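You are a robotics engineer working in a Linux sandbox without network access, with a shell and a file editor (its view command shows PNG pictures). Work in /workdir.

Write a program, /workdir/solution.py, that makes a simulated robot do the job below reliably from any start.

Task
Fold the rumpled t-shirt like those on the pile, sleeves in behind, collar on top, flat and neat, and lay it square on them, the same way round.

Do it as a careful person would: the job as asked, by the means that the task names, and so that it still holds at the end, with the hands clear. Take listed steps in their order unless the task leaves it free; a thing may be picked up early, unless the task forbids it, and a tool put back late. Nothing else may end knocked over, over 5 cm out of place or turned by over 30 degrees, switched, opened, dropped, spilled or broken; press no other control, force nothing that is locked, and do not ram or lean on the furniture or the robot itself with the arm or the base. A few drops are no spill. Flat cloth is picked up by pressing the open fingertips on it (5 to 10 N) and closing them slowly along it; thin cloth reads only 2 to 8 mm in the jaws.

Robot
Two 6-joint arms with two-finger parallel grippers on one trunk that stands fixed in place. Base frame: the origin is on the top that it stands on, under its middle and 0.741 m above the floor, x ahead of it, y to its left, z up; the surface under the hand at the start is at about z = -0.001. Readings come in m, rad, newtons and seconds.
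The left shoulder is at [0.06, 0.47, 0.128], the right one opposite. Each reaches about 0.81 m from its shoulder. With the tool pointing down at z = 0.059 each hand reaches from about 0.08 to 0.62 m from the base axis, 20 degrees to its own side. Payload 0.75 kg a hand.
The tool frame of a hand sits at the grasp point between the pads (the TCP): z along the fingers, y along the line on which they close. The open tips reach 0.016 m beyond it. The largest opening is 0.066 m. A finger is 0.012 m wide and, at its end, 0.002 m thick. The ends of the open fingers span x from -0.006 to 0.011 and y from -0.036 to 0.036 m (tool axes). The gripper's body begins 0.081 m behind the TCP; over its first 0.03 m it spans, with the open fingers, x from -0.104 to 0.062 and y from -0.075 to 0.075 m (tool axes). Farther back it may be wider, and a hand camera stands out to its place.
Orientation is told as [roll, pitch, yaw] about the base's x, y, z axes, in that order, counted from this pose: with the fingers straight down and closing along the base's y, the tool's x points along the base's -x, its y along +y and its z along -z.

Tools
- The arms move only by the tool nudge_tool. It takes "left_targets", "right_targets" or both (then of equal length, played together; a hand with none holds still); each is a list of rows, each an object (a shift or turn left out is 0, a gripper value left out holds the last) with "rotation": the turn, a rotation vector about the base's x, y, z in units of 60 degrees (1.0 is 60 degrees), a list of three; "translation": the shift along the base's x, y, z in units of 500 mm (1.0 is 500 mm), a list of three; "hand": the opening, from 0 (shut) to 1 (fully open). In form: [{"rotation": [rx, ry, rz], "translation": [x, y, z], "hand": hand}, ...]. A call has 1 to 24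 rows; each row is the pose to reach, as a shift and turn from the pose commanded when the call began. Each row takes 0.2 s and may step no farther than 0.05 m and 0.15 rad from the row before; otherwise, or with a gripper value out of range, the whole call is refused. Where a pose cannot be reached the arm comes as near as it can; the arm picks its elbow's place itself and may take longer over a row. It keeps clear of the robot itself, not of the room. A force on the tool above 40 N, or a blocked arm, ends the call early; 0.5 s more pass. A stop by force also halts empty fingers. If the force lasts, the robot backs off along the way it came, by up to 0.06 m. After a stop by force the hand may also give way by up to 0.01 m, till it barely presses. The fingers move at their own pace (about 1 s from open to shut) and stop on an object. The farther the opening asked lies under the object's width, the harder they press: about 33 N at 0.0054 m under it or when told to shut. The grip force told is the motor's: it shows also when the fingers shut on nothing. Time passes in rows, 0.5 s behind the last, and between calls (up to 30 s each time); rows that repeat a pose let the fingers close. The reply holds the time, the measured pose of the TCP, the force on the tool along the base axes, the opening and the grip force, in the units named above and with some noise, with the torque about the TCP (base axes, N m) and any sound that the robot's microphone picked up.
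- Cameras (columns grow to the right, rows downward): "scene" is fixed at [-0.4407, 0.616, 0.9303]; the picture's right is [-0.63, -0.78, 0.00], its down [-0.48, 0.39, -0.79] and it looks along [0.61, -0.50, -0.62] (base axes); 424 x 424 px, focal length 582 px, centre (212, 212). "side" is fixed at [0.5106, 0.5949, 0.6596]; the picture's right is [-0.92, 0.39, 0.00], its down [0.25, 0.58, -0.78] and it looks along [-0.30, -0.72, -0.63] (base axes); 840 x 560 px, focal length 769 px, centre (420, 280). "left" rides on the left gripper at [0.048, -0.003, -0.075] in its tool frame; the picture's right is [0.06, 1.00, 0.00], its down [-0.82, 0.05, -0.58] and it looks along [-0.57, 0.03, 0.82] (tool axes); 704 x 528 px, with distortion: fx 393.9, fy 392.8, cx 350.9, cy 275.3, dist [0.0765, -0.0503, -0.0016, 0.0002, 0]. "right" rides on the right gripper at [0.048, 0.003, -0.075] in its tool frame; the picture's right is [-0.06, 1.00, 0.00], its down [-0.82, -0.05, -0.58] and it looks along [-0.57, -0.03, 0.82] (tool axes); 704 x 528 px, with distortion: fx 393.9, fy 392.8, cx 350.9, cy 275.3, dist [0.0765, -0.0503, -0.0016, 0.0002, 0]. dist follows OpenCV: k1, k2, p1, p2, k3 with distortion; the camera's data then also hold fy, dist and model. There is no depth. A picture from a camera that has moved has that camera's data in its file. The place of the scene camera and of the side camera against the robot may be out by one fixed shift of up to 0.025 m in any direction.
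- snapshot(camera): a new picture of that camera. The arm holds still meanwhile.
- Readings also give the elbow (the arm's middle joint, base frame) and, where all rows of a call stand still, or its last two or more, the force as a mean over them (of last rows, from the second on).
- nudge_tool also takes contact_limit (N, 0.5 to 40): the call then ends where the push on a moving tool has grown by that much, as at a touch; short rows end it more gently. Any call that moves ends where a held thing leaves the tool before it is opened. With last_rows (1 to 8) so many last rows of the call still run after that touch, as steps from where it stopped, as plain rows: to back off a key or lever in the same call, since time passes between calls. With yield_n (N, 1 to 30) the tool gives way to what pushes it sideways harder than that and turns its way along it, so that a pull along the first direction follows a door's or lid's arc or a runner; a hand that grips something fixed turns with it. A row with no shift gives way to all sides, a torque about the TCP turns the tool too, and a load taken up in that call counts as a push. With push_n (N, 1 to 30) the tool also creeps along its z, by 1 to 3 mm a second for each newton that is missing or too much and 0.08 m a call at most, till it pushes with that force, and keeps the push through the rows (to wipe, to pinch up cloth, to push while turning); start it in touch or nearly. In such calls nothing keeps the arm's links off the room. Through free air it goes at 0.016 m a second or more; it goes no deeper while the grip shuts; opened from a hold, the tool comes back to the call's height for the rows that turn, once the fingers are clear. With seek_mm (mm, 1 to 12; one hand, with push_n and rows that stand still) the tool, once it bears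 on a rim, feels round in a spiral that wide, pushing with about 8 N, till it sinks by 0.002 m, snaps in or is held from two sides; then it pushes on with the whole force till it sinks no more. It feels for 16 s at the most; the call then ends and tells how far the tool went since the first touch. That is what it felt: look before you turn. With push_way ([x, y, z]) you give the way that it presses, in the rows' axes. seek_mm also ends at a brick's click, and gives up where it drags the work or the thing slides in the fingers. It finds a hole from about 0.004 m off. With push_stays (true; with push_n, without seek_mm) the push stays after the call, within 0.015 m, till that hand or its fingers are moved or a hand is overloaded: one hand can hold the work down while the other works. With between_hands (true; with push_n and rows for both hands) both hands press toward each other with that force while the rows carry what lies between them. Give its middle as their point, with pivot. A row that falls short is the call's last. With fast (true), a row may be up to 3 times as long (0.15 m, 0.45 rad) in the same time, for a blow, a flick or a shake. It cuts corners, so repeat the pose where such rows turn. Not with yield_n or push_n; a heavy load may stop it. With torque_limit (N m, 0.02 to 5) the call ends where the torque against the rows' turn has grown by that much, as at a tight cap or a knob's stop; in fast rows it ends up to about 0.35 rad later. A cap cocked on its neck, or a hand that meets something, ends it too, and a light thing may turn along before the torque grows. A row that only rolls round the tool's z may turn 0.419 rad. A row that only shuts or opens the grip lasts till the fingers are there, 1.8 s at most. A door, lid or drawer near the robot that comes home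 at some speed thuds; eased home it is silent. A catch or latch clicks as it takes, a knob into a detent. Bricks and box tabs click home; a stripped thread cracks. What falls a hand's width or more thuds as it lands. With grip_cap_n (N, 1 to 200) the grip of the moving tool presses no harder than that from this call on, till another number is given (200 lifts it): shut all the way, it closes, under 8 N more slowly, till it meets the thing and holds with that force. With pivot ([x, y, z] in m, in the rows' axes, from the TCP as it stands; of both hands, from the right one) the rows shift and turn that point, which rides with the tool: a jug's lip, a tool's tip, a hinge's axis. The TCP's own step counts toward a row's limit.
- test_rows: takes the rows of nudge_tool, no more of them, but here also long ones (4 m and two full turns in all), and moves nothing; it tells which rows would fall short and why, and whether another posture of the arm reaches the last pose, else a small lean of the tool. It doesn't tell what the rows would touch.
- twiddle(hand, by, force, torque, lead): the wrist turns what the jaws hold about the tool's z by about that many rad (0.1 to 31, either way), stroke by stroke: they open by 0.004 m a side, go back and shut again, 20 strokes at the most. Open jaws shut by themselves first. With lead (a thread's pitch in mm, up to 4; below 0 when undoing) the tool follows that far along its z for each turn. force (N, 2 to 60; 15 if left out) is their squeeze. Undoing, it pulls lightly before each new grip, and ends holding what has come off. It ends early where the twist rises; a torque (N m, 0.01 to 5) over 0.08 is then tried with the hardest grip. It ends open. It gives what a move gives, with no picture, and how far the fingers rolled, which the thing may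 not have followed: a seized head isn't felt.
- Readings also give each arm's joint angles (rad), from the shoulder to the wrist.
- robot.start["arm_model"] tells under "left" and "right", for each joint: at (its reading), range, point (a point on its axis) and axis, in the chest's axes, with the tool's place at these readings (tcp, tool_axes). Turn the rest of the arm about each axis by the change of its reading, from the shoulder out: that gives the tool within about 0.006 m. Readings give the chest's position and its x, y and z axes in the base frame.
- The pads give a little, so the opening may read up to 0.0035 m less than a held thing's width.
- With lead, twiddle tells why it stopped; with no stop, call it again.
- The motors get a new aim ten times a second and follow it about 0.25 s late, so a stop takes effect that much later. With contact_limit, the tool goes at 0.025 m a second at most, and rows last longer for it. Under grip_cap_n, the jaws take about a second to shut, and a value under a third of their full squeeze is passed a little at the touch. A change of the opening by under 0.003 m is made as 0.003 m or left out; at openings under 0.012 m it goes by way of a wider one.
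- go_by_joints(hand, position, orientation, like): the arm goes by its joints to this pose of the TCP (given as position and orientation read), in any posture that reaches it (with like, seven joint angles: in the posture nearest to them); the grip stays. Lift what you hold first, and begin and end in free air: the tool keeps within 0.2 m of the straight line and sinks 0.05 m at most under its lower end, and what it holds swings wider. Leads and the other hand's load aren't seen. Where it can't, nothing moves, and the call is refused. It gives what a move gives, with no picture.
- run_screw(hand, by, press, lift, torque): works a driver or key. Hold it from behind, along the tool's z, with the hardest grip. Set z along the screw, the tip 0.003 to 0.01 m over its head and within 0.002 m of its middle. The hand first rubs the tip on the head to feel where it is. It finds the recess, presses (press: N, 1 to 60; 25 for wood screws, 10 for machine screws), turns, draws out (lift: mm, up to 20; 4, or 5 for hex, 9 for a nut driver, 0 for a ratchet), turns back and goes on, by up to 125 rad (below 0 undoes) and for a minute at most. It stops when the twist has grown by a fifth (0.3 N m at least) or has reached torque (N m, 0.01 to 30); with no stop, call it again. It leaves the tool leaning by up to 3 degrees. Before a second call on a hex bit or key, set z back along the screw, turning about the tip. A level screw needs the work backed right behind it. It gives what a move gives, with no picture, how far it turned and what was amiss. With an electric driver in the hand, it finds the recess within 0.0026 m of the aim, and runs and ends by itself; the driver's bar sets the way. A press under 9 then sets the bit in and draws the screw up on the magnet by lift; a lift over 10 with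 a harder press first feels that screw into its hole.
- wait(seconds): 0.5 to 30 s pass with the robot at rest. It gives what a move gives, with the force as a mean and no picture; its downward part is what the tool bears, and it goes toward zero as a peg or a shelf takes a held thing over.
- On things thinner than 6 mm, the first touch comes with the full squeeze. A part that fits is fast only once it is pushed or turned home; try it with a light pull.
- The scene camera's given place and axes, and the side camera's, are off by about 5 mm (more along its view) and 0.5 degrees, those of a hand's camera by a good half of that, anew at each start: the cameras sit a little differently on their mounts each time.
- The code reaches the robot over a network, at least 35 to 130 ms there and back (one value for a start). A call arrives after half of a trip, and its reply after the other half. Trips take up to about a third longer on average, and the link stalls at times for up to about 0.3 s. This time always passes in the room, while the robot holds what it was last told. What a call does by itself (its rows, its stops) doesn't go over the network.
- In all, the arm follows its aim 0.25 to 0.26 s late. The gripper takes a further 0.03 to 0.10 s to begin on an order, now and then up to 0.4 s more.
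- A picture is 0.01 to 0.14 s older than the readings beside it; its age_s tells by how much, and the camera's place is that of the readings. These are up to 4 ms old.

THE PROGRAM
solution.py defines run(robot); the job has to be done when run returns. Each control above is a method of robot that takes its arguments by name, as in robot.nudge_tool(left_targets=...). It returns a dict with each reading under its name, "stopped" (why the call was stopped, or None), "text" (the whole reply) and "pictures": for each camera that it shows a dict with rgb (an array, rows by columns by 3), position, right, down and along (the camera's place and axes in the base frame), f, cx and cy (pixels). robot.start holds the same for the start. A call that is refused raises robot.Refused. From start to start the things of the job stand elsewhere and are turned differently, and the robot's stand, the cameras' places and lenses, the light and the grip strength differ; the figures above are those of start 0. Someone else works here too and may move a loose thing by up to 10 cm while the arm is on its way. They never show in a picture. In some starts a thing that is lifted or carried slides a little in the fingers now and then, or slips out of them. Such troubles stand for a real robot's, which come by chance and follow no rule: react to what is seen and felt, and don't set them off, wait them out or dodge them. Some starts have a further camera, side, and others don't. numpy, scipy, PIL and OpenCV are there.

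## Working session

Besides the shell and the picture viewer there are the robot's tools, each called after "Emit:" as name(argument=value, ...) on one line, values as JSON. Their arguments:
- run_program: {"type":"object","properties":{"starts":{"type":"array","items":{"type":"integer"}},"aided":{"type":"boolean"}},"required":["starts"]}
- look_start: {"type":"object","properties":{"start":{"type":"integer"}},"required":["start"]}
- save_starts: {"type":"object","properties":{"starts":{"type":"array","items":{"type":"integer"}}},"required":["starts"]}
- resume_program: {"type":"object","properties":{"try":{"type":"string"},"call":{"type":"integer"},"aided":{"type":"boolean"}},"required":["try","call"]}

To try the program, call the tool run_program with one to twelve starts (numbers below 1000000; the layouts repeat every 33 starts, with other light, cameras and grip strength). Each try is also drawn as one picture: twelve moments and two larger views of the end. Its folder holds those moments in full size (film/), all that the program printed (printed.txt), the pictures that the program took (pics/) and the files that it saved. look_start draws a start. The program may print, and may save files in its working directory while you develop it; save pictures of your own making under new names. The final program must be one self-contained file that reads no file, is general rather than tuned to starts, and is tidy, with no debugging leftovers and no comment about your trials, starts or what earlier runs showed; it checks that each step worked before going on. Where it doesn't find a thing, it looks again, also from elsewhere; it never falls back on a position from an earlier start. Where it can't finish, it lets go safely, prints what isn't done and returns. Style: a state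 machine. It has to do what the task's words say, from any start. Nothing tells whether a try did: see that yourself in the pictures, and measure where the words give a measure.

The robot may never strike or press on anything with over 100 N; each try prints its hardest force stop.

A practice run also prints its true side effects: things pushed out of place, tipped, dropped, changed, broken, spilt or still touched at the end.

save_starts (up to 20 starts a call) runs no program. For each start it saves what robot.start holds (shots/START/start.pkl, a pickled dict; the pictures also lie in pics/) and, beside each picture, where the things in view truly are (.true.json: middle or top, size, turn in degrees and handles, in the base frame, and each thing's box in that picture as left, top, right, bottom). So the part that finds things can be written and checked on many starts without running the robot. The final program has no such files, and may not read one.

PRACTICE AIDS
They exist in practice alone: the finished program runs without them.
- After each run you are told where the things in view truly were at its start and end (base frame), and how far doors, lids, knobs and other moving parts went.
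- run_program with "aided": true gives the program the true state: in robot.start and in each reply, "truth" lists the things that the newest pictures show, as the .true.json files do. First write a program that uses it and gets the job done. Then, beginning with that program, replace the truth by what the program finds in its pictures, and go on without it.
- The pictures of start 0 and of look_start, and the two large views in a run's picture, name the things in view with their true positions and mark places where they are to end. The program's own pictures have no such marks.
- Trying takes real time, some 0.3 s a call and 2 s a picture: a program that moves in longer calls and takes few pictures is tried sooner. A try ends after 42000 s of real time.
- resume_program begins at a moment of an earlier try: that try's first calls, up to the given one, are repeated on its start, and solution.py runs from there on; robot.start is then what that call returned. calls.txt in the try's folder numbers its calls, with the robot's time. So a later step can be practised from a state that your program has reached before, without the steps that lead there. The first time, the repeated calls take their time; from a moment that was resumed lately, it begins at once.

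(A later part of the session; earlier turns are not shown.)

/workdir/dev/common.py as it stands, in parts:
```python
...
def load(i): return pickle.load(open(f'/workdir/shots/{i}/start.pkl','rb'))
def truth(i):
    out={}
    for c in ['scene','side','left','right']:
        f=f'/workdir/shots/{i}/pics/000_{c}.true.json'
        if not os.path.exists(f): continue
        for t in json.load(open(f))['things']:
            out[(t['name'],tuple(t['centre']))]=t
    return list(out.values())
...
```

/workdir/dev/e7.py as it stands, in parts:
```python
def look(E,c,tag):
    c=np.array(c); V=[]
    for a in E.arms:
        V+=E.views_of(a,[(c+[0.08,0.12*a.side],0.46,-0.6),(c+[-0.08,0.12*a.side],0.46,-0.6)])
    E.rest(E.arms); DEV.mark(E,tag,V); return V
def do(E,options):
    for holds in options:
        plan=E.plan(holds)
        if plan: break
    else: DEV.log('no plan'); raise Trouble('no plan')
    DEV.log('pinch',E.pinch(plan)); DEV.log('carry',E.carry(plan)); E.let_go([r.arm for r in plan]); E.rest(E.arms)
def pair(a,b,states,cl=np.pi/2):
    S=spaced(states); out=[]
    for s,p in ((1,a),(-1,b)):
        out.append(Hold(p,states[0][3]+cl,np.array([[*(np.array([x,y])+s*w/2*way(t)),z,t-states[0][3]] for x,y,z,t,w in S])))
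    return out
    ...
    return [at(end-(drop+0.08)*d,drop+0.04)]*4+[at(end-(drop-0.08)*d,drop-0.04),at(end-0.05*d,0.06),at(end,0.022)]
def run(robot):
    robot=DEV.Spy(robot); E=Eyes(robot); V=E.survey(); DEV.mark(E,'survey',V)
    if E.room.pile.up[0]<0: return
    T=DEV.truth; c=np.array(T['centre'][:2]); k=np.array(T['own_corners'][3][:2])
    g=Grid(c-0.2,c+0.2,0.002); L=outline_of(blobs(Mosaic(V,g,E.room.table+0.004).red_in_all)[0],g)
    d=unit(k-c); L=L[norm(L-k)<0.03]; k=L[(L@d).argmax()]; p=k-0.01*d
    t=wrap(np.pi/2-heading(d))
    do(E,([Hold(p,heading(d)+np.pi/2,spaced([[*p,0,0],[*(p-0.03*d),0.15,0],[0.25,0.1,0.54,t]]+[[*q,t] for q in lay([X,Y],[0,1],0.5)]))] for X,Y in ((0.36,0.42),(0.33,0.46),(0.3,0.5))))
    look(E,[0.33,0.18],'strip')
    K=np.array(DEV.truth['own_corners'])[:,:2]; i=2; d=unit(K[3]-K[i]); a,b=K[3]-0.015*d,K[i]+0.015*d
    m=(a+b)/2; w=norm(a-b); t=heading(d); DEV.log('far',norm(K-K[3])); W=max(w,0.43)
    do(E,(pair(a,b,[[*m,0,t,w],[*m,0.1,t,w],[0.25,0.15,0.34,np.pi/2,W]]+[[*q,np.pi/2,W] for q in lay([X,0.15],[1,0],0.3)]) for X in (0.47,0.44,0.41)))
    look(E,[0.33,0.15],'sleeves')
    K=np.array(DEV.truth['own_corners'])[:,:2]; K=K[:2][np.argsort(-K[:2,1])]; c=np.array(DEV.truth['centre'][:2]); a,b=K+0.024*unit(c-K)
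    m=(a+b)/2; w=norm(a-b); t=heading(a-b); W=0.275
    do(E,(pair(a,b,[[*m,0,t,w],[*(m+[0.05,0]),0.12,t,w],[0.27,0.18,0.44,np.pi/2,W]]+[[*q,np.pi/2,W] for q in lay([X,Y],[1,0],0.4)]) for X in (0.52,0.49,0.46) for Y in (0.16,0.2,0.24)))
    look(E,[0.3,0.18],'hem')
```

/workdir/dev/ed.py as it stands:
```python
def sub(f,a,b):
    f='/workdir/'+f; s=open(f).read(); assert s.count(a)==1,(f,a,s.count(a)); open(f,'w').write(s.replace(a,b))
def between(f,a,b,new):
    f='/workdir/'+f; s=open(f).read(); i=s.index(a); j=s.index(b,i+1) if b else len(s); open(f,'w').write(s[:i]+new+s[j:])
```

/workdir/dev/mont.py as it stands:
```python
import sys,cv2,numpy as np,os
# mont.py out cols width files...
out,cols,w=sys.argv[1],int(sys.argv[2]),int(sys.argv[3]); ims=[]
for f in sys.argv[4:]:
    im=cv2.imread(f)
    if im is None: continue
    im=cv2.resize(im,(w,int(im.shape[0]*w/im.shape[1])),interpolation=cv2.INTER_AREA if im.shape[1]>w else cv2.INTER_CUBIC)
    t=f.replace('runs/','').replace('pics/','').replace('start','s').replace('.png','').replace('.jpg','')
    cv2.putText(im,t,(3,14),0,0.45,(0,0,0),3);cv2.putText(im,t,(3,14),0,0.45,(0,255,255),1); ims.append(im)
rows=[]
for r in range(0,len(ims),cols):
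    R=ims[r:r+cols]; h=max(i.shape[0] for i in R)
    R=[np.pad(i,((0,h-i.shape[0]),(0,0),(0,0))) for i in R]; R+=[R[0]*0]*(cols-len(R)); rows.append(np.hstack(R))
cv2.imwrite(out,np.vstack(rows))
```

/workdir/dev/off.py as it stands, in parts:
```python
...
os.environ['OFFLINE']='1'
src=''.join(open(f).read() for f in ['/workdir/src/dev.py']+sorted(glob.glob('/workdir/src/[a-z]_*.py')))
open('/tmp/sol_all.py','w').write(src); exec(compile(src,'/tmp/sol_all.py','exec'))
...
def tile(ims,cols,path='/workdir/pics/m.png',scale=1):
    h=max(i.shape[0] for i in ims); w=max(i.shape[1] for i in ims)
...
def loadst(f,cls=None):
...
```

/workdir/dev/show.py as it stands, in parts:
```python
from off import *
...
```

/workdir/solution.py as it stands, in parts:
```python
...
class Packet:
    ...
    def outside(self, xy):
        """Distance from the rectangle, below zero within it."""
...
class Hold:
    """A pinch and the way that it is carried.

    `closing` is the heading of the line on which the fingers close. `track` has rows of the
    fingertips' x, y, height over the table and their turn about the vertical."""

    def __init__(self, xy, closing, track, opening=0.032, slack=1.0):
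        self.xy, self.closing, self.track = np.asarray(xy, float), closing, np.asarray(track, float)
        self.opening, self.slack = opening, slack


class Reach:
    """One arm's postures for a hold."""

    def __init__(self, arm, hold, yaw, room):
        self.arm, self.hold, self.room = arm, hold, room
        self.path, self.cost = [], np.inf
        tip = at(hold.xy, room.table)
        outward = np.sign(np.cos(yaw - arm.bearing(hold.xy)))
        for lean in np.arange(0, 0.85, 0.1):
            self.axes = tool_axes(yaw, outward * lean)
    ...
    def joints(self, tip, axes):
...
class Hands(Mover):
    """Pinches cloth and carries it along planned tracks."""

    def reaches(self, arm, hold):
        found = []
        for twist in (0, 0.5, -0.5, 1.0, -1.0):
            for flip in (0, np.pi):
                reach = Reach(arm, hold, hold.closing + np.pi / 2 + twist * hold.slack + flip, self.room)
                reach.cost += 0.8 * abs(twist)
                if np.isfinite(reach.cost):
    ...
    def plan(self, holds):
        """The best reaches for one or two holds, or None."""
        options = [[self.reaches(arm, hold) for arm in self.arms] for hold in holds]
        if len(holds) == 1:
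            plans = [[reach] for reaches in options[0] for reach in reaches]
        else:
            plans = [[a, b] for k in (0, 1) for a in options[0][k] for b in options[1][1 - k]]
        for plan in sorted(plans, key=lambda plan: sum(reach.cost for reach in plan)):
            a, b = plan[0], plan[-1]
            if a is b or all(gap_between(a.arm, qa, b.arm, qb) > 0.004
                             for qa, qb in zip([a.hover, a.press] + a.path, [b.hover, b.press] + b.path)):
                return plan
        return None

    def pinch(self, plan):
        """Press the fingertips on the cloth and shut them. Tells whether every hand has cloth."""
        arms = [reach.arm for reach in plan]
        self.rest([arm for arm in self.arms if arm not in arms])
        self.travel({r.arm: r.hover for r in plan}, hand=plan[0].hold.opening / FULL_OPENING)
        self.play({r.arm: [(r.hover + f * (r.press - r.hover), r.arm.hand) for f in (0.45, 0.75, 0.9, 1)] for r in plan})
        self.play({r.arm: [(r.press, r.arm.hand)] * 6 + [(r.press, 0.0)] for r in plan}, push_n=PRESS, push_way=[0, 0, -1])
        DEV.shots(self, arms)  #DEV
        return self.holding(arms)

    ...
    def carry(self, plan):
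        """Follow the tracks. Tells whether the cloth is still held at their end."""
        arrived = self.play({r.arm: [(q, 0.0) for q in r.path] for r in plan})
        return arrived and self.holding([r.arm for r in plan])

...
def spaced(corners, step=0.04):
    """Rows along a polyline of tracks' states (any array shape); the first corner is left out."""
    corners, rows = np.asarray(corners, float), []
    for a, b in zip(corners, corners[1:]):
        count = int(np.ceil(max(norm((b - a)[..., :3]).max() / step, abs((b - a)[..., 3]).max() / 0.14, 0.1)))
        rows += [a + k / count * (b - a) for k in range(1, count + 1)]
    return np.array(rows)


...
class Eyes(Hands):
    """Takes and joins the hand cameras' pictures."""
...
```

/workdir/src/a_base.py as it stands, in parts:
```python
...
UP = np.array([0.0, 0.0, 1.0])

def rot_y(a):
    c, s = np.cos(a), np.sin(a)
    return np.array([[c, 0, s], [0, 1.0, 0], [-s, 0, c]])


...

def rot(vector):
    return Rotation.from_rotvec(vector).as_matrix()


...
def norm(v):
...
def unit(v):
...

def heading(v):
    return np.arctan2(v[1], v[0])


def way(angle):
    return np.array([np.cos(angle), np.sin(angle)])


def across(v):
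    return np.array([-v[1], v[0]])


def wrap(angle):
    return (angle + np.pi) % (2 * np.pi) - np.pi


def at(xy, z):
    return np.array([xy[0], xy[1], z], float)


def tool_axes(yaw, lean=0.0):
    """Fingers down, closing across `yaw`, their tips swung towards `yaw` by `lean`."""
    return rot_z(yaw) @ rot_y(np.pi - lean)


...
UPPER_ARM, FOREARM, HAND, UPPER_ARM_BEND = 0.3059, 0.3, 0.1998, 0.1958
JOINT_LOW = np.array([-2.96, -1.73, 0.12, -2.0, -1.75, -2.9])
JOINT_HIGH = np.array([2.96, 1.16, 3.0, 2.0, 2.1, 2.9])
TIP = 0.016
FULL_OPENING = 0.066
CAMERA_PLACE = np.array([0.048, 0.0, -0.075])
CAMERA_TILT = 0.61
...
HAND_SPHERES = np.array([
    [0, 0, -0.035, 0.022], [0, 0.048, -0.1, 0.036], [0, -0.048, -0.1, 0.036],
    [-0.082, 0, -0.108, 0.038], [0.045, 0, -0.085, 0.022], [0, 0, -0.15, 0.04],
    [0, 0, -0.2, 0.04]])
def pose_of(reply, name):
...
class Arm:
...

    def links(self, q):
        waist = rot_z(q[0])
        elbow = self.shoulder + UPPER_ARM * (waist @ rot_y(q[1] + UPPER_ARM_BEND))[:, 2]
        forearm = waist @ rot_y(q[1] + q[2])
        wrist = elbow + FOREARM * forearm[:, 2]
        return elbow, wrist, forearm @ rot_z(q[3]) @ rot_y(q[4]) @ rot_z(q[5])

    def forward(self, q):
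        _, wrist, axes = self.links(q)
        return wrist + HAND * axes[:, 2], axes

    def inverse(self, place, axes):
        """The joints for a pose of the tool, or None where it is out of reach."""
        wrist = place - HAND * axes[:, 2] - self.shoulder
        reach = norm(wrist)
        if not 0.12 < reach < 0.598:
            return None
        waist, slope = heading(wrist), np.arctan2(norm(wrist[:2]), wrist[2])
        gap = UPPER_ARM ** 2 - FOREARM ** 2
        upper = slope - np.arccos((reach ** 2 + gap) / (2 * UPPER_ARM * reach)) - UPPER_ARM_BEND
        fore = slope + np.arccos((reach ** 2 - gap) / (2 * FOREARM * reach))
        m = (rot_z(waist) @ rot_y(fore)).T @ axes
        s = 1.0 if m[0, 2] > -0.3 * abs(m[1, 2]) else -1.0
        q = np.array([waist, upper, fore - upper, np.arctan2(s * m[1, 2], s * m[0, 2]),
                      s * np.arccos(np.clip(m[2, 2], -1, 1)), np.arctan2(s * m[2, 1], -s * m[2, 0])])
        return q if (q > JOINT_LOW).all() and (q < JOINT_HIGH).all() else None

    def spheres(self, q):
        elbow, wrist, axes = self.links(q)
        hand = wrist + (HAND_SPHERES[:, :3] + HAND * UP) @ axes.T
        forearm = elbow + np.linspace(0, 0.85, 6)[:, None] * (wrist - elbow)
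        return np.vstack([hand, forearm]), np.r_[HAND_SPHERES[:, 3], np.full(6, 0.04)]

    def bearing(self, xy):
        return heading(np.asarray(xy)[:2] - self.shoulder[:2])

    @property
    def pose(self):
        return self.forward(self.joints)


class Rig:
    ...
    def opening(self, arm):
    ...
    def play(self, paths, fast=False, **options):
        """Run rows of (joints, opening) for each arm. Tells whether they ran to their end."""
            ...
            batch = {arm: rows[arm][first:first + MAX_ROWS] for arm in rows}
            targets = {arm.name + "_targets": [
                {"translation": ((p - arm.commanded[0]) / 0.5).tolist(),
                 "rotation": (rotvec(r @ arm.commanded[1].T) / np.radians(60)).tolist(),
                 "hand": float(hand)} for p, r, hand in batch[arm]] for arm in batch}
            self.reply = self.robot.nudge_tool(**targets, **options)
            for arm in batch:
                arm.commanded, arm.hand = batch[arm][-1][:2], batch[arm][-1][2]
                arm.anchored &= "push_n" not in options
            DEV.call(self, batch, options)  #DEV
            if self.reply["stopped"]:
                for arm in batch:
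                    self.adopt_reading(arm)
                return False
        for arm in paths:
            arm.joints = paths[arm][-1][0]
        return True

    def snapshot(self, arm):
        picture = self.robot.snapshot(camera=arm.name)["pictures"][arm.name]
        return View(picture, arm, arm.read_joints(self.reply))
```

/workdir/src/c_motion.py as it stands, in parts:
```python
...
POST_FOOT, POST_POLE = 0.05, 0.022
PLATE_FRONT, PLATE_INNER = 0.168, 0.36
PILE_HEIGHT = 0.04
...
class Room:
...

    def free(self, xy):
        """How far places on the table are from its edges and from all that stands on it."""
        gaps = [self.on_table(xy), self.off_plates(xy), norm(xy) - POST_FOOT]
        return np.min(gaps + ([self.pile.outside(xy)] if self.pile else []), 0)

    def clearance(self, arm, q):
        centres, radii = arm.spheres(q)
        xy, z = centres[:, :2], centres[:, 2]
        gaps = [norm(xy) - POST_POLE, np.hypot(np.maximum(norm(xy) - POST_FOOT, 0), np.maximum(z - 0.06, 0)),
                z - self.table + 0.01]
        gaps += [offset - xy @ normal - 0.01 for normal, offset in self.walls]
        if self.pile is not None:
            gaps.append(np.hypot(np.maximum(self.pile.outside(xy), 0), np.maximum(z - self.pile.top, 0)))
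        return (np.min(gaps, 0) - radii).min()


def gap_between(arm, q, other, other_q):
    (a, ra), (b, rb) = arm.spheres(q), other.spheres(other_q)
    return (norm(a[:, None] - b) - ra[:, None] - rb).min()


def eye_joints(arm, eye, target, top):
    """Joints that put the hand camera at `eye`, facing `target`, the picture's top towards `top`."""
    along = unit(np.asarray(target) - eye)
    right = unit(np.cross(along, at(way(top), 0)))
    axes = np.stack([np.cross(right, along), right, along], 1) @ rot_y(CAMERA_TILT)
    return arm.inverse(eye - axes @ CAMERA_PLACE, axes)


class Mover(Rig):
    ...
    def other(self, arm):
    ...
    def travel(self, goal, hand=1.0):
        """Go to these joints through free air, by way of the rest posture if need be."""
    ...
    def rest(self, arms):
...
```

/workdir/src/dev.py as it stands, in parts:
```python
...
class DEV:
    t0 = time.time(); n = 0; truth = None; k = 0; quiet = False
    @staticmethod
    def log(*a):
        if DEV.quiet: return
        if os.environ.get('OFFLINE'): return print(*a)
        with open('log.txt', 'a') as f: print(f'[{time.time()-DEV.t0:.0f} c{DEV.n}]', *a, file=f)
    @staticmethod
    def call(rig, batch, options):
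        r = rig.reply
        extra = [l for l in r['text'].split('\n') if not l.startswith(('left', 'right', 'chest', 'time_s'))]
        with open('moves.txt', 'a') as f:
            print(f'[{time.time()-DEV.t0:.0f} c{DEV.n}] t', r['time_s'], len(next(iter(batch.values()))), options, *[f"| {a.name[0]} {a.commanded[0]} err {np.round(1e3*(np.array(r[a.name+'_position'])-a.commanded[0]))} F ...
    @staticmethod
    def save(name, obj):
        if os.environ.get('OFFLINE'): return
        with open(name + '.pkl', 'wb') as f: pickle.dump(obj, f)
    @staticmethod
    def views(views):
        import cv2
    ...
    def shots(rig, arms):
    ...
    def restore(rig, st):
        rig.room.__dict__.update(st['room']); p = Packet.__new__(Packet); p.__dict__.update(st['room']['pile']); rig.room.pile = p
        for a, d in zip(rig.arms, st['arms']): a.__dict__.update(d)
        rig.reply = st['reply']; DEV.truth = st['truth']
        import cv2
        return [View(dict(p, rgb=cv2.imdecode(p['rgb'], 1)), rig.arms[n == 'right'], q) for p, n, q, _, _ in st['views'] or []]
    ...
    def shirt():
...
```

```bash
cd /workdir/dev; cp -r ../src /tmp/src_bak; python3 - <<'E'
from ed import *
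between('src/a_base.py','def rot_y(a):','def rot(vector):','''def rot_about(k, angle):
    matrix = np.zeros(np.shape(angle) + (3, 3))
    i, j = (k + 1) % 3, (k + 2) % 3
    matrix[..., k, k] = 1
    matrix[..., i, i] = matrix[..., j, j] = np.cos(angle)
    matrix[..., j, i] = np.sin(angle)
    matrix[..., i, j] = -matrix[..., j, i]
    return matrix


def rot_x(angle):
    return rot_about(0, angle)


def rot_y(angle):
    return rot_about(1, angle)


def rot_z(angle):
    return rot_about(2, angle)


''')
between('src/a_base.py','def heading(v):','def wrap(angle):','''def heading(v):
    return np.arctan2(v[..., 1], v[..., 0])


def way(angle):
    return np.stack([np.cos(angle), np.sin(angle)], -1)


def across(v):
    return np.stack([-v[..., 1], v[..., 0]], -1)


''')
between('src/a_base.py','def at(xy, z):','def tool_axes','''def at(xy, z):
    xy = np.asarray(xy, float)
    return np.stack(np.broadcast_arrays(xy[..., 0], xy[..., 1], z), -1)


''')
between('src/a_base.py','    def links(self, q):','    @property\n    def pose','''    def links(self, q):
        waist, upper, bend, twist, tilt, roll = np.moveaxis(q, -1, 0)
        elbow = self.shoulder + UPPER_ARM * (rot_z(waist) @ rot_y(upper + UPPER_ARM_BEND))[..., 2]
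        forearm = rot_z(waist) @ rot_y(upper + bend)
        return elbow, elbow + FOREARM * forearm[..., 2], forearm @ rot_z(twist) @ rot_y(tilt) @ rot_z(roll)

    def forward(self, q):
        _, wrist, axes = self.links(q)
        return wrist + HAND * axes[..., 2], axes

    def solve(self, place, axes):
        """The joints for poses of the tool, and which of the poses are in reach."""
        wrist = place - HAND * axes[..., 2] - self.shoulder
        reach = np.clip(norm(wrist), 0.12, 0.598)
        waist, slope = heading(wrist), np.arctan2(norm(wrist[..., :2]), wrist[..., 2])
        gap = UPPER_ARM ** 2 - FOREARM ** 2
        upper = slope - np.arccos((reach ** 2 + gap) / (2 * UPPER_ARM * reach)) - UPPER_ARM_BEND
        fore = slope + np.arccos((reach ** 2 - gap) / (2 * FOREARM * reach))
        m = rot_y(-fore) @ rot_z(-waist) @ axes
        s = np.where(m[..., 0, 2] > -0.3 * abs(m[..., 1, 2]), 1.0, -1.0)
        q = np.stack([waist, upper, fore - upper, np.arctan2(s * m[..., 1, 2], s * m[..., 0, 2]),
                      s * np.arccos(np.clip(m[..., 2, 2], -1, 1)), np.arctan2(s * m[..., 2, 1], -s * m[..., 2, 0])], -1)
        return q, (reach == norm(wrist)) & (q > JOINT_LOW).all(-1) & (q < JOINT_HIGH).all(-1)

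    def inverse(self, place, axes):
        q, reached = self.solve(place, axes)
        return q if reached else None

    def spheres(self, q):
        elbow, wrist, axes = self.links(q)
        hand = wrist[..., None, :] + (HAND_SPHERES[:, :3] + HAND * UP) @ np.swapaxes(axes, -1, -2)
        forearm = elbow[..., None, :] + np.linspace(0, 0.85, 6)[:, None] * (wrist - elbow)[..., None, :]
        return np.concatenate([hand, forearm], -2), np.r_[HAND_SPHERES[:, 3], np.full(6, 0.04)]

    def bearing(self, xy):
        return heading(np.asarray(xy)[..., :2] - self.shoulder[:2])

    def least_lean(self, tip):
        """How far the fingers must swing outwards for their tips to get there; infinite if too far."""
        offset = tip - self.shoulder
        distance, length = norm(offset), HAND + TIP
        cosine = (distance ** 2 + length ** 2 - EASY_REACH ** 2) / (2 * distance * length)
        lean = np.arctan2(norm(offset[..., :2]), -offset[..., 2]) - np.arccos(np.clip(cosine, -1, 1))
        return np.where((cosine < 1) & (norm(offset[..., :2]) > 0.15), np.maximum(lean, 0), np.inf)

''')
sub('src/a_base.py','TIP = 0.016\n','TIP = 0.016\nEASY_REACH = 0.582\n')
between('src/c_motion.py','    def clearance(self, arm, q):','def eye_joints','''    def clearance(self, arm, q):
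        centres, radii = arm.spheres(q)
        xy, z = centres[..., :2], centres[..., 2]
        gaps = [norm(xy) - POST_POLE, np.hypot(np.maximum(norm(xy) - POST_FOOT, 0), np.maximum(z - 0.06, 0)),
                z - self.table + 0.02]
        gaps += [offset - xy @ normal - 0.01 for normal, offset in self.walls]
        gaps.append(np.hypot(np.maximum(self.off_turrets(xy), 0), np.maximum(z - 0.16, 0)))
        if self.pile is not None:
            gaps.append(np.hypot(np.maximum(self.pile.outside(xy), 0), np.maximum(z - self.pile.top + 0.015, 0)))
        return (np.min(gaps, 0) - radii).min(-1)


def gap_between(arm, q, other, other_q):
    (a, ra), (b, rb) = arm.spheres(q), other.spheres(other_q)
    return (norm(a[..., None, :] - b[..., None, :, :]) - ra[:, None] - rb).min((-1, -2))


''')
sub('src/c_motion.py','    def free(self, xy):','''    def off_turrets(self, xy):
        return np.hypot(xy[..., 0] - 0.06, abs(xy[..., 1]) - 0.47) - TURRET

    def free(self, xy):''')
sub('src/c_motion.py','PLATE_FRONT, PLATE_INNER = 0.168, 0.36','PLATE_FRONT, PLATE_INNER, TURRET = 0.168, 0.36, 0.07')
sub('src/dev.py',"        rig.reply = st['reply']; DEV.truth = st['truth']","        rig.reply = st['reply']; DEV.truth = st['truth']; DEV.n = st['n']")
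sub('src/dev.py',"    @staticmethod\n    def shirt():\n        return DEV.truth\n","""    @staticmethod
    def resume(rig):
        import glob
        if not rig.robot.start['time_s']: return None, None
        for f in sorted(glob.glob('/workdir/runs/*_start' + os.getcwd().split('_start')[-1].split('_')[0] + '/st*.pkl'))[::-1]:
            st = pickle.load(open(f, 'rb'))
            if abs(st['reply']['time_s'] - rig.robot.start['time_s']) < 0.15:
                DEV.k = int(f[-6:-4]); V = DEV.restore(rig, st); DEV.log('resumed', f); return V, st
        raise RuntimeError('no state at %s' % rig.robot.start['time_s'])
""")
E
cat > ../src/d_hands.py <<'E'
# ---------------------------------------------------------------- pinching and carrying

HOVER = 0.075
NEARLY_TOUCHING = 0.008
PRESS = 5
THINNEST_GRIP = 0.0008
TWISTS = np.array([0, 0.33, -0.33, 0.67, -0.67, 1.0, -1.0])


class Hold:
    """A pinch and the way that it is carried.

    `closing` is the heading of the line on which the fingers close, give or take `slack`. `track`
    has rows of the fingertips' x, y, height over the table and their turn about the vertical."""

    def __init__(self, xy, closing, track, opening=0.032, slack=1.0, height=0.0):
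        self.xy, self.closing, self.track = np.asarray(xy, float), closing, np.asarray(track, float)
        self.opening, self.slack, self.height = opening, slack, height


class Reach:
    """One arm's postures for a hold."""

    def __init__(self, arm, hold, joints, cost):
        self.arm, self.hold, self.joints, self.cost = arm, hold, joints, cost
        self.hover, self.press, self.path = joints[0], joints[1], joints[2:]


def reaches(arm, hold, room, least=0.0):
    """The ways in which an arm can do a hold, the best first; the fingers lean by `least` or more."""
    tips = np.vstack([at(hold.xy, hold.height + np.array([HOVER, NEARLY_TOUCHING])), hold.track[:, :3]]) + room.table * UP
    raised = np.interp(tips[:, 2], [0.25, 0.55], [0, 1.1])
    lean = np.max([arm.least_lean(tips), raised, np.full(len(tips), least)], 0)
    if not np.isfinite(lean).all() or lean[:2].max() > 0.85:
        return []
    lean[:2] = lean[:2].max()
    rows = np.arange(len(tips))
    lean[2:] = (lean - 0.13 * abs(rows[:, None] - rows)).max(1)[2:]
    twist = np.tile(TWISTS * hold.slack, 2)
    yaw = hold.closing + np.pi / 2 + twist + np.repeat([0, np.pi], len(TWISTS))
    facing = rot_z(arm.bearing(tips))
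    axes = facing @ rot_y(-lean) @ np.swapaxes(facing, 1, 2) @ tool_axes(yaw[:, None] + np.r_[0, 0, hold.track[:, 3]])
    # At the pinch both fingertips must touch, so the hand may lean only about the closing line.
    share = np.sin(lean[0]) / np.cos(yaw - arm.bearing(hold.xy))
    level_lean = np.arcsin(np.clip(share, -1, 1))
    axes[:, :2] = tool_axes(yaw, level_lean)[:, None]
    places = tips - axes @ [0.0025, 0, TIP] + 0.0085 * abs(axes[..., 2, :1]) * UP
    q, reached = arm.solve(places, axes)
    clearance = room.clearance(arm, q).min(1)
    cost = abs(level_lean) + 0.5 * abs(twist) + 20 * np.maximum(0.02 - clearance, 0) + 0.05 * abs(q[:, 1, 5])
    good = reached.all(1) & (abs(share) < 0.76) & (clearance > 0) & (abs(np.diff(q, axis=1)).max((1, 2)) < 1.2)
    return [Reach(arm, hold, q[k], cost[k]) for k in np.argsort(cost) if good[k]]


class Hands(Mover):
    """Pinches cloth and carries it along planned tracks."""

    def plan(self, holds):
        """The best reaches for one or two holds, or None."""
        if len(holds) == 1:
            found = [[reach] for arm in self.arms for reach in reaches(arm, holds[0], self.room)[:1]]
            return min(found, key=effort, default=None)
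        for least in (0.0, 0.25, 0.5):
            plans = []
            for left, right in (holds, holds[::-1]):
                lefts = reaches(self.left, left, self.room, least)
                rights = reaches(self.right, right, self.room, least) if lefts else []
                plans += [[a, b] for a in lefts for b in rights]
            for a, b in sorted(plans, key=effort)[:30]:
                if gap_between(a.arm, a.joints, b.arm, b.joints).min() > 0.006:
                    return [a, b]
            if not plans:
                break
        return None

    def pinch(self, plan):
        """Press the fingertips on the cloth and shut them. Tells whether every hand has cloth."""
        arms = [reach.arm for reach in plan]
        self.rest([arm for arm in self.arms if arm not in arms])
        self.travel({r.arm: r.hover for r in plan}, hand=plan[0].hold.opening / FULL_OPENING)
        self.play({r.arm: [(r.hover + f * (r.press - r.hover), r.hold.opening / FULL_OPENING) for f in (0.45, 0.75, 0.9, 1)]
                   for r in plan})
        self.play({r.arm: [(r.press, r.arm.hand)] * 6 + [(r.press, 0.0)] for r in plan}, push_n=PRESS, push_way=[0, 0, -1])
        DEV.shots(self, arms)  #DEV
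        return self.holding(arms)

    def holding(self, arms):
        return all(self.opening(arm) > THINNEST_GRIP for arm in arms)

    def carry(self, plan):
        """Follow the tracks. Tells whether the cloth is still held at their end."""
        arrived = self.play({r.arm: [(q, 0.0) for q in r.path] for r in plan})
        return arrived and self.holding([r.arm for r in plan])

    def let_go(self, arms, opening=0.02):
        hand = opening / FULL_OPENING
        paths = {}
        for arm in arms:
            place, axes = arm.pose
            paths[arm] = [(arm.joints, hand)]
            for rise in (0.015, 0.04, 0.08):
                q = arm.inverse(place + rise * unit(UP - axes[:, 2]), axes)
                paths[arm].append((paths[arm][-1][0] if q is None else q, hand))
        self.play(paths)


def effort(plan):
    return np.inf if plan is None else sum(reach.cost for reach in plan)


def spaced(corners, step=0.04):
    """Rows along a polyline of tracks' states (any array shape); the first corner is left out."""
    corners, rows = np.asarray(corners, float), []
    for a, b in zip(corners, corners[1:]):
        count = int(np.ceil(max(norm((b - a)[..., :3]).max() / step, abs((b - a)[..., 3]).max() / 0.14, 0.1)))
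        rows += [a + k / count * (b - a) for k in range(1, count + 1)]
    return np.array(rows)


E
python3 - <<'E'
s=open('e7.py').read(); open('eh.py','w').write(s[:s.index('def run(')])
E
cat > e8.py <<'E'
def s3(E):
    K=np.array(DEV.truth['own_corners'])[:,:2]; K=K[:2][np.argsort(-K[:2,1])]; c=np.array(DEV.truth['centre'][:2]); a,b=K+0.024*unit(c-K)
    m=(a+b)/2; w=norm(a-b); t=heading(a-b); W=w+0.005
    for X0 in (0.1,0.12,0.14,0.16):
      for X,Y in ((X0+0.42,0.16),(X0+0.42,0.2),(X0+0.4,0.2)):
        yield pair(a,b,[[*m,0,t,w],[*(m+[0.08,0]),0.12,t,w],[0.33,Y,0.44,np.pi/2,W],[X0,Y,0.44,np.pi/2,W],[X0+0.07,Y,0.36,np.pi/2,W],[X-0.05,Y,0.06,np.pi/2,W],[X,Y,0.025,np.pi/2,W]])
@DEV.guard
def run(robot):
    E=Eyes(robot); DEV.resume(E)
    plan=next(p for p in map(E.plan,s3(E)) if p); E.pinch(plan)
    n=len(plan[0].path)-22
    E.play({r.arm:[(q,0.0) for q in r.path[:n]] for r in plan}); DEV.shots(E,['scene'])
    E.play({r.arm:[(q,0.0) for q in r.path[n:]] for r in plan},fast=True); E.let_go(E.arms); E.rest(E.arms)
    look(E,[0.3,0.18],'hem')
E
cat > mk.sh <<'E'
#!/bin/sh
cd /workdir; cat src/dev.py src/[a-z]_*.py $(for f in "$@"; do echo dev/$f.py; done) > solution.py; python3 -m py_compile solution.py
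E
chmod +x mk.sh; ./mk.sh eh e8; python3 -c "
from off import *
exec(open('eh.py').read()); exec(open('e8.py').read())
for s in (8,9,28):
  E,V,st=loadst(f'../runs/011_start{s}/st03.pkl'); t=time.time()
  p=next(p for p in map(E.plan,s3(E)) if p); print(s,st['n'],time.time()-t,effort(p),p[0].hold.track[-1],len(p[0].path),p[0].hold.track[-22])
"; tail -3 ../runs/011_start9/calls.txt | cut -c1-200
```

```text
8 93 0.0075647830963134766 0.0937757849967277 [ 0.52   0.306  0.025 -0.031] 35 [ 0.292  0.306  0.44  -0.031]
9 93 0.0071904659271240234 0.1694827534382265 [ 0.52   0.3    0.025 -0.061] 35 [ 0.292  0.3    0.44  -0.061]
28 93 0.007143259048461914 0.10881172889254188 [ 0.52   0.305  0.025 -0.044] 35 [ 0.292  0.305  0.44  -0.044]
91 191.7 s nudge_tool
92 191.8 s snapshot
93 195.7 s nudge_tool
```

Emit:
resume_program(try="011_start9", call=93, aided=true)

```text
start 9: the program ran to its end; ended at 241 s after 22 calls; force stops 0; side effects: none; picture: runs/012_start9/film.png
truly, at the start (base frame, m): red t-shirt middle [0.259, 0.078, 0.018], its own corners (two of the hem, then the upper outer ends) [[0.206, 0.06, 0.0], [0.263, 0.083, -0.002], [0.284, 0.012, -0.002], [0.227, 0.197, -0.002]], the middle of its top edge [0.308, 0.107, -0.002], 22% lying open; folded red t-shirt middle [0.279, -0.26, 0.028], turned -80.0 degrees; folded red t-shirt middle [0.29, -0.248, 0.007], turned -83.0 degrees
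truly, at the end (base frame, m): red t-shirt middle [0.333, 0.155, 0.004], its own corners (two of the hem, then the upper outer ends) [[0.5, 0.315, 0.008], [0.507, 0.018, 0.011], [0.296, 0.012, 0.0], [0.246, 0.325, -0.002]], the middle of its top edge [0.129, 0.157, -0.002], 79% lying open; folded red t-shirt middle [0.279, -0.26, 0.028], turned -80.0 degrees; folded red t-shirt middle [0.29, -0.248, 0.007], turned -83.0 degrees
```

Emit:
resume_program(try="011_start28", call=93, aided=true)

```text
start 28: the program ran to its end; ended at 240 s after 22 calls; force stops 0; side effects: none; picture: runs/013_start28/film.png
truly, at the start (base frame, m): red t-shirt middle [0.245, 0.22, 0.02], its own corners (two of the hem, then the upper outer ends) [[0.197, 0.192, 0.001], [0.248, 0.226, 0.0], [0.283, 0.161, -0.001], [0.19, 0.33, 0.0]], the middle of its top edge [0.287, 0.259, 0.0], 22% lying open; folded red t-shirt middle [0.246, -0.245, 0.029], turned -105.0 degrees; folded red t-shirt middle [0.256, -0.249, 0.008], turned -108.0 degrees
truly, at the end (base frame, m): red t-shirt middle [0.32, 0.15, 0.004], its own corners (two of the hem, then the upper outer ends) [[0.506, 0.318, 0.007], [0.491, 0.004, 0.009], [0.276, -0.031, 0.0], [0.24, 0.35, 0.0]], the middle of its top edge [0.115, 0.138, 0.0], 82% lying open; folded red t-shirt middle [0.246, -0.245, 0.029], turned -105.0 degrees; folded red t-shirt middle [0.256, -0.249, 0.008], turned -108.0 degrees
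```

```bash
cd /workdir; ls -d runs/01[2-9]*; cat runs/01[2-9]*/log.txt; cd dev; python3 show.py 2 0.3 750 ../runs/01[2-9]*/st04.pkl
```

```text
runs/012_start9
runs/013_start28
[338 c93] resumed /workdir/runs/011_start9/st03.pkl
[472 c115] MARK 4 hem t 240.7
[341 c93] resumed /workdir/runs/011_start28/st03.pkl
[478 c115] MARK 4 hem t 240.0
```

View /workdir/pics/m.png

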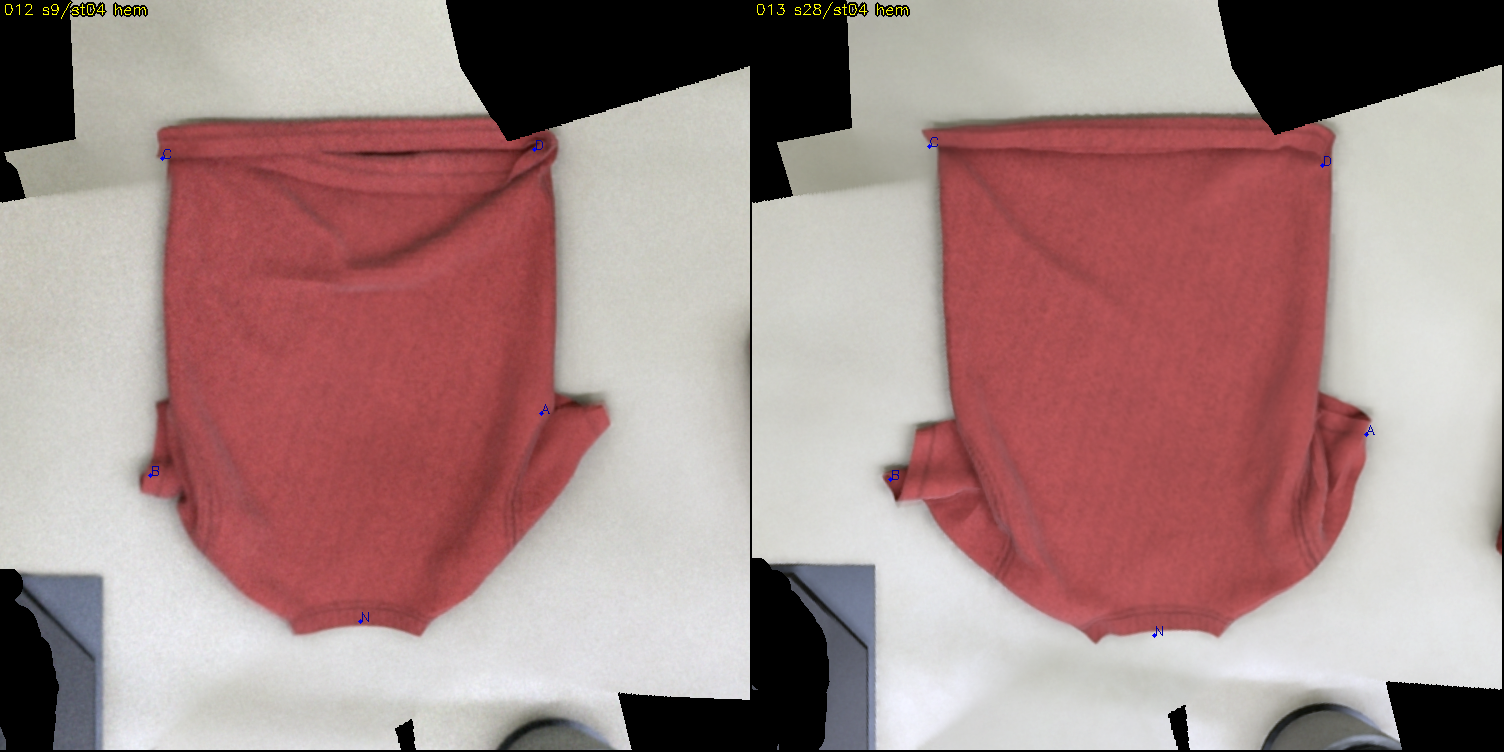

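```bash
cd /workdir; ls runs/012_start9/pics/*.png | xargs -n1 basename | tr '\n' ' '; ls runs/012_start9/film | tr '\n' ' '; P=$(ls runs/012_start9/pics/*.png | head -3); Q=$(ls runs/013_start28/pics/*.png | head -3); python3 dev/mont.py pics/m.png 3 560 $P $Q; cut -c1-260 runs/012_start9/moves.txt | head -7
```

```text
123_left.png 124_right.png 126_scene.png 134_left.png 136_left.png 140_right.png 142_right.png 00_0s.png 01_25s.png 02_37s.png 03_59s.png 04_78s.png 05_91s.png 06_112s.png 07_131s.png 08_162s.png 09_196s.png 10_211s.png 11_241s.png [340 c94] t 198.8 12 {} | l [0.161 0.256 0.088] err [ 1.  2. -1.] F [0.8, -1.5, 1.9] op 0.48 0.0315 0.2 | r [ 0.18  -0.005  0.091] err [-2. -6. -9.] F [-2.4, -8.9, 0.0] op 0.48 0.032 0.1
[343 c95] t 200.2 4 {} | l [0.163 0.257 0.022] err [0. 0. 0.] F [1.2, -1.3, 3.6] op 0.48 0.0315 0.1 | r [ 0.18  -0.004  0.024] err [-1. -1. -3.] F [-0.6, 1.2, 3.5] op 0.48 0.032 0.2
[396 c96] t 207.1 7 {'push_n': 5, 'push_way': [0, 0, -1]} | l [0.163 0.257 0.022] err [ 0. -1. -6.] F [0.3, 0.1, 6.9] op 0.00 0.0035 10.4 | r [ 0.18  -0.004  0.024] err [-4. -0. -5.] F [-0.4, 0.6, 7.7] op 0.00 0.005 4.2
[419 c99] t 210.6 13 {} | l [0.319 0.3   0.456] err [  1.  -4. -19.] F [-0.8, 0.3, -4.0] op 0.00 0.0034 9.9 | r [0.323 0.01  0.46 ] err [  3.   8. -28.] F [1.1, 2.1, -3.8] op 0.00 0.0019 33.0
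[449 c101] t 215.9 22 {'fast': True} | l [0.523 0.296 0.04 ] err [ -6.  -1. -16.] F [-11.0, 3.0, 0.7] op 0.00 0.0034 9.6 | r [0.517 0.02  0.046] err [ -4.  -2. -16.] F [1.6, 1.7, 2.5] op 0.00 0.0019 33.0
[457 c102] t 217.5 4 {} | l [0.522 0.296 0.12 ] err [ -6.  -0. -29.] F [-0.4, -1.1, -4.5] op 0.30 0.0203 0.0 | r [0.504 0.007 0.123] err [ -2.  -3. -36.] F [3.8, 3.6, -2.2] op 0.30 0.0198 0.1
[459 c103] t 220.3 11 {} | l [0.27  0.375 0.241] err [ 1. -2. -9.] F [5.7, -1.1, 3.8] op 1.00 0.0659 0.1 | r [ 0.272 -0.379  0.242] err [ 1.  2. -9.] F [4.4, 1.5, 2.6] op 1.00 0.0656 0.0
```

View /workdir/pics/m.png

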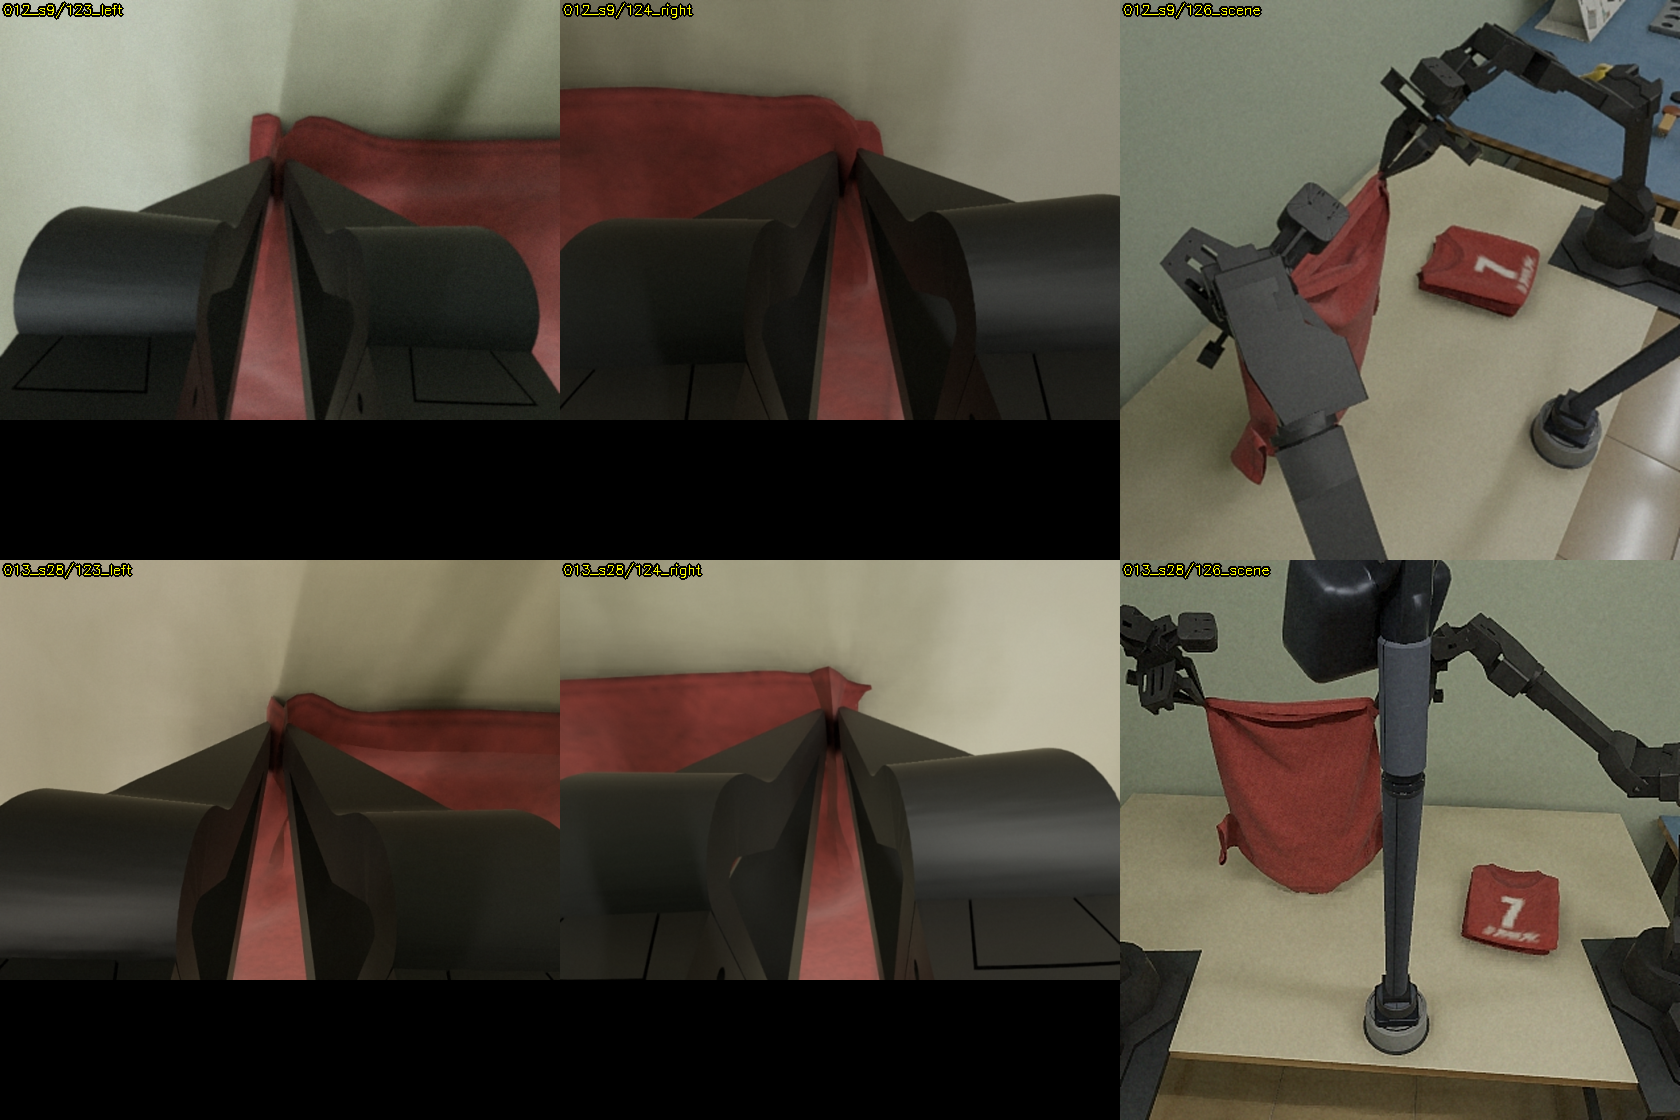

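```bash
cd /workdir/dev; python3 - <<'E'
from ed import *
sub('src/d_hands.py',"""        self.play({r.arm: [(r.press, r.arm.hand)] * 6 + [(r.press, 0.0)] for r in plan}, push_n=PRESS, push_way=[0, 0, -1])
""","""        self.play({r.arm: [(r.press, r.arm.hand)] * 7 for r in plan}, push_n=PRESS, push_way=[0, 0, -1])
        DEV.shots(self, arms)  #DEV
        self.play({arm: [(arm.joints, 0.0)] for arm in arms})
""")
sub('src/a_base.py',"""            arm.joints = paths[arm][-1][0]
        return True
""","""            arm.joints = paths[arm][-1][0]
            if "push_n" in options:
                self.follow_creep(arm)
        return True

    def follow_creep(self, arm):
        \"\"\"A push leaves the commanded pose a little under the surface that it met.\"\"\"
        place, axes = arm.commanded
        place = at(place, pose_of(self.reply, arm.name)[0][2] - PUSH_DEPTH)
        arm.commanded, arm.anchored = (place, axes), False
        arm.joints = arm.solve(place, axes)[0] + arm.offsets
""")
sub('src/a_base.py',"""                arm.anchored &= "push_n" not in options\n""","")
sub('src/a_base.py',"EASY_REACH = 0.582\n","EASY_REACH = 0.582\nPUSH_DEPTH = 0.004\n")
E
cat > e8.py <<'E'
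def pull(E):
    K=np.array(DEV.truth['own_corners'])[:,:2]; N=np.array(DEV.truth['neck'][:2]); up=unit(N-K[:2].mean(0)); H=[]
    for k in K[2:]:
        s=np.sign((k-N)@across(up)); o=s*across(up); p=k-0.005*o; e=N-0.105*up+0.215*o
        H.append(Hold(p,heading(o),spaced([[*p,0,0],[*(p+0.005*o),0.035,0],[*e,0.03,0],[*e,0.012,0]],0.02),opening=0.03,slack=0.8))
    return [H]
@DEV.guard
def run(robot):
    E=Eyes(robot); DEV.resume(E)
    do(E,pull(E)); look(E,[0.3,0.16],'pull')
E
./mk.sh eh e8; python3 -c "
from off import *
exec(open('eh.py').read()); exec(open('e8.py').read())
E,V,st=loadst(f'../runs/013_start28/st04.pkl'); print(effort(E.plan(pull(E)[0])))
"; tail -1 ../runs/013_start28/calls.txt
```

```text
115 240.0 s nudge_toolTraceback (most recent call last):
  File "<string>", line 4, in <module>
    E,V,st=loadst(f'../runs/013_start28/st04.pkl'); print(effort(E.plan(pull(E)[0])))
                                                                 ~~~~~~^^^^^^^^^^^^
  File "/tmp/sol_all.py", line 814, in plan
    if gap_between(a.arm, a.joints, b.arm, b.joints).min() > 0.006:
       ~~~~~~~~~~~^^^^^^^^^^^^^^^^^^^^^^^^^^^^^^^^^^
  File "/tmp/sol_all.py", line 650, in gap_between
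    return (norm(a[..., None, :] - b[..., None, :, :]) - ra[:, None] - rb).min((-1, -2))
                 ~~~~~~~~~~~~~~~~^~~~~~~~~~~~~~~~~~~~
ValueError: operands could not be broadcast together with shapes (7,13,1,3) (8,1,13,3) 
```

Emit:
resume_program(try="013_start28", call=115, aided=true)

```text
start 28: the program ran to its end; ended at 240 s after 0 calls; force stops 0; side effects: none; picture: runs/014_start28/film.png
truly, at the start (base frame, m): red t-shirt middle [0.245, 0.22, 0.02], its own corners (two of the hem, then the upper outer ends) [[0.197, 0.192, 0.001], [0.248, 0.226, 0.0], [0.283, 0.161, -0.001], [0.19, 0.33, 0.0]], the middle of its top edge [0.287, 0.259, 0.0], 22% lying open; folded red t-shirt middle [0.246, -0.245, 0.029], turned -105.0 degrees; folded red t-shirt middle [0.256, -0.249, 0.008], turned -108.0 degrees
truly, at the end (base frame, m): red t-shirt middle [0.32, 0.15, 0.004], its own corners (two of the hem, then the upper outer ends) [[0.506, 0.318, 0.007], [0.491, 0.004, 0.009], [0.276, -0.031, 0.0], [0.24, 0.35, 0.0]], the middle of its top edge [0.115, 0.138, 0.0], 82% lying open; folded red t-shirt middle [0.246, -0.245, 0.029], turned -105.0 degrees; folded red t-shirt middle [0.256, -0.249, 0.008], turned -108.0 degrees
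CRASH
```

```bash
cd /workdir; R=runs/014_start28; cat $R/log.txt; cut -c1-260 $R/moves.txt | head -8; cd dev; python3 show.py 1 0.28 700 ../$R/st05.pkl; cd ..; cp pics/m.png /tmp/a.png; python3 dev/mont.py pics/m.png 3 500 $(ls $R/pics/*.png | head -4) /tmp/a.png
```

```text
[140 c115] resumed /workdir/runs/013_start28/st04.pkl
[140 c115] CRASH Traceback (most recent call last):
  File "solution.py", line 63, in g
    try: f(DEV.Spy(robot))
         ~^^^^^^^^^^^^^^^^
  File "solution.py", line 966, in run
    do(E,pull(E)); look(E,[0.3,0.16],'pull')
    ~~^^^^^^^^^^^
  File "solution.py", line 945, in do
    plan=E.plan(holds)
  File "solution.py", line 814, in plan
    if gap_between(a.arm, a.joints, b.arm, b.joints).min() > 0.006:
       ~~~~~~~~~~~^^^^^^^^^^^^^^^^^^^^^^^^^^^^^^^^^^
  File "solution.py", line 650, in gap_between
    return (norm(a[..., None, :] - b[..., None, :, :]) - ra[:, None] - rb).min((-1, -2))
                 ~~~~~~~~~~~~~~~~^~~~~~~~~~~~~~~~~~~~
ValueError: operands could not be broadcast together with shapes (7,13,1,3) (8,1,13,3) 
cut: runs/014_start28/moves.txt: No such file or directory
Traceback (most recent call last):
  File "/workdir/dev/show.py", line 5, in <module>
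    E,V,st=loadst(f)
           ~~~~~~^^^
  File "/workdir/dev/off.py", line 22, in loadst
    st=pickle.load(open(f,'rb'))
                   ~~~~^^^^^^^^
FileNotFoundError: [Errno 2] No such file or directory: '../runs/014_start28/st05.pkl'
ls: cannot access 'runs/014_start28/pics/*.png': No such file or directory
```

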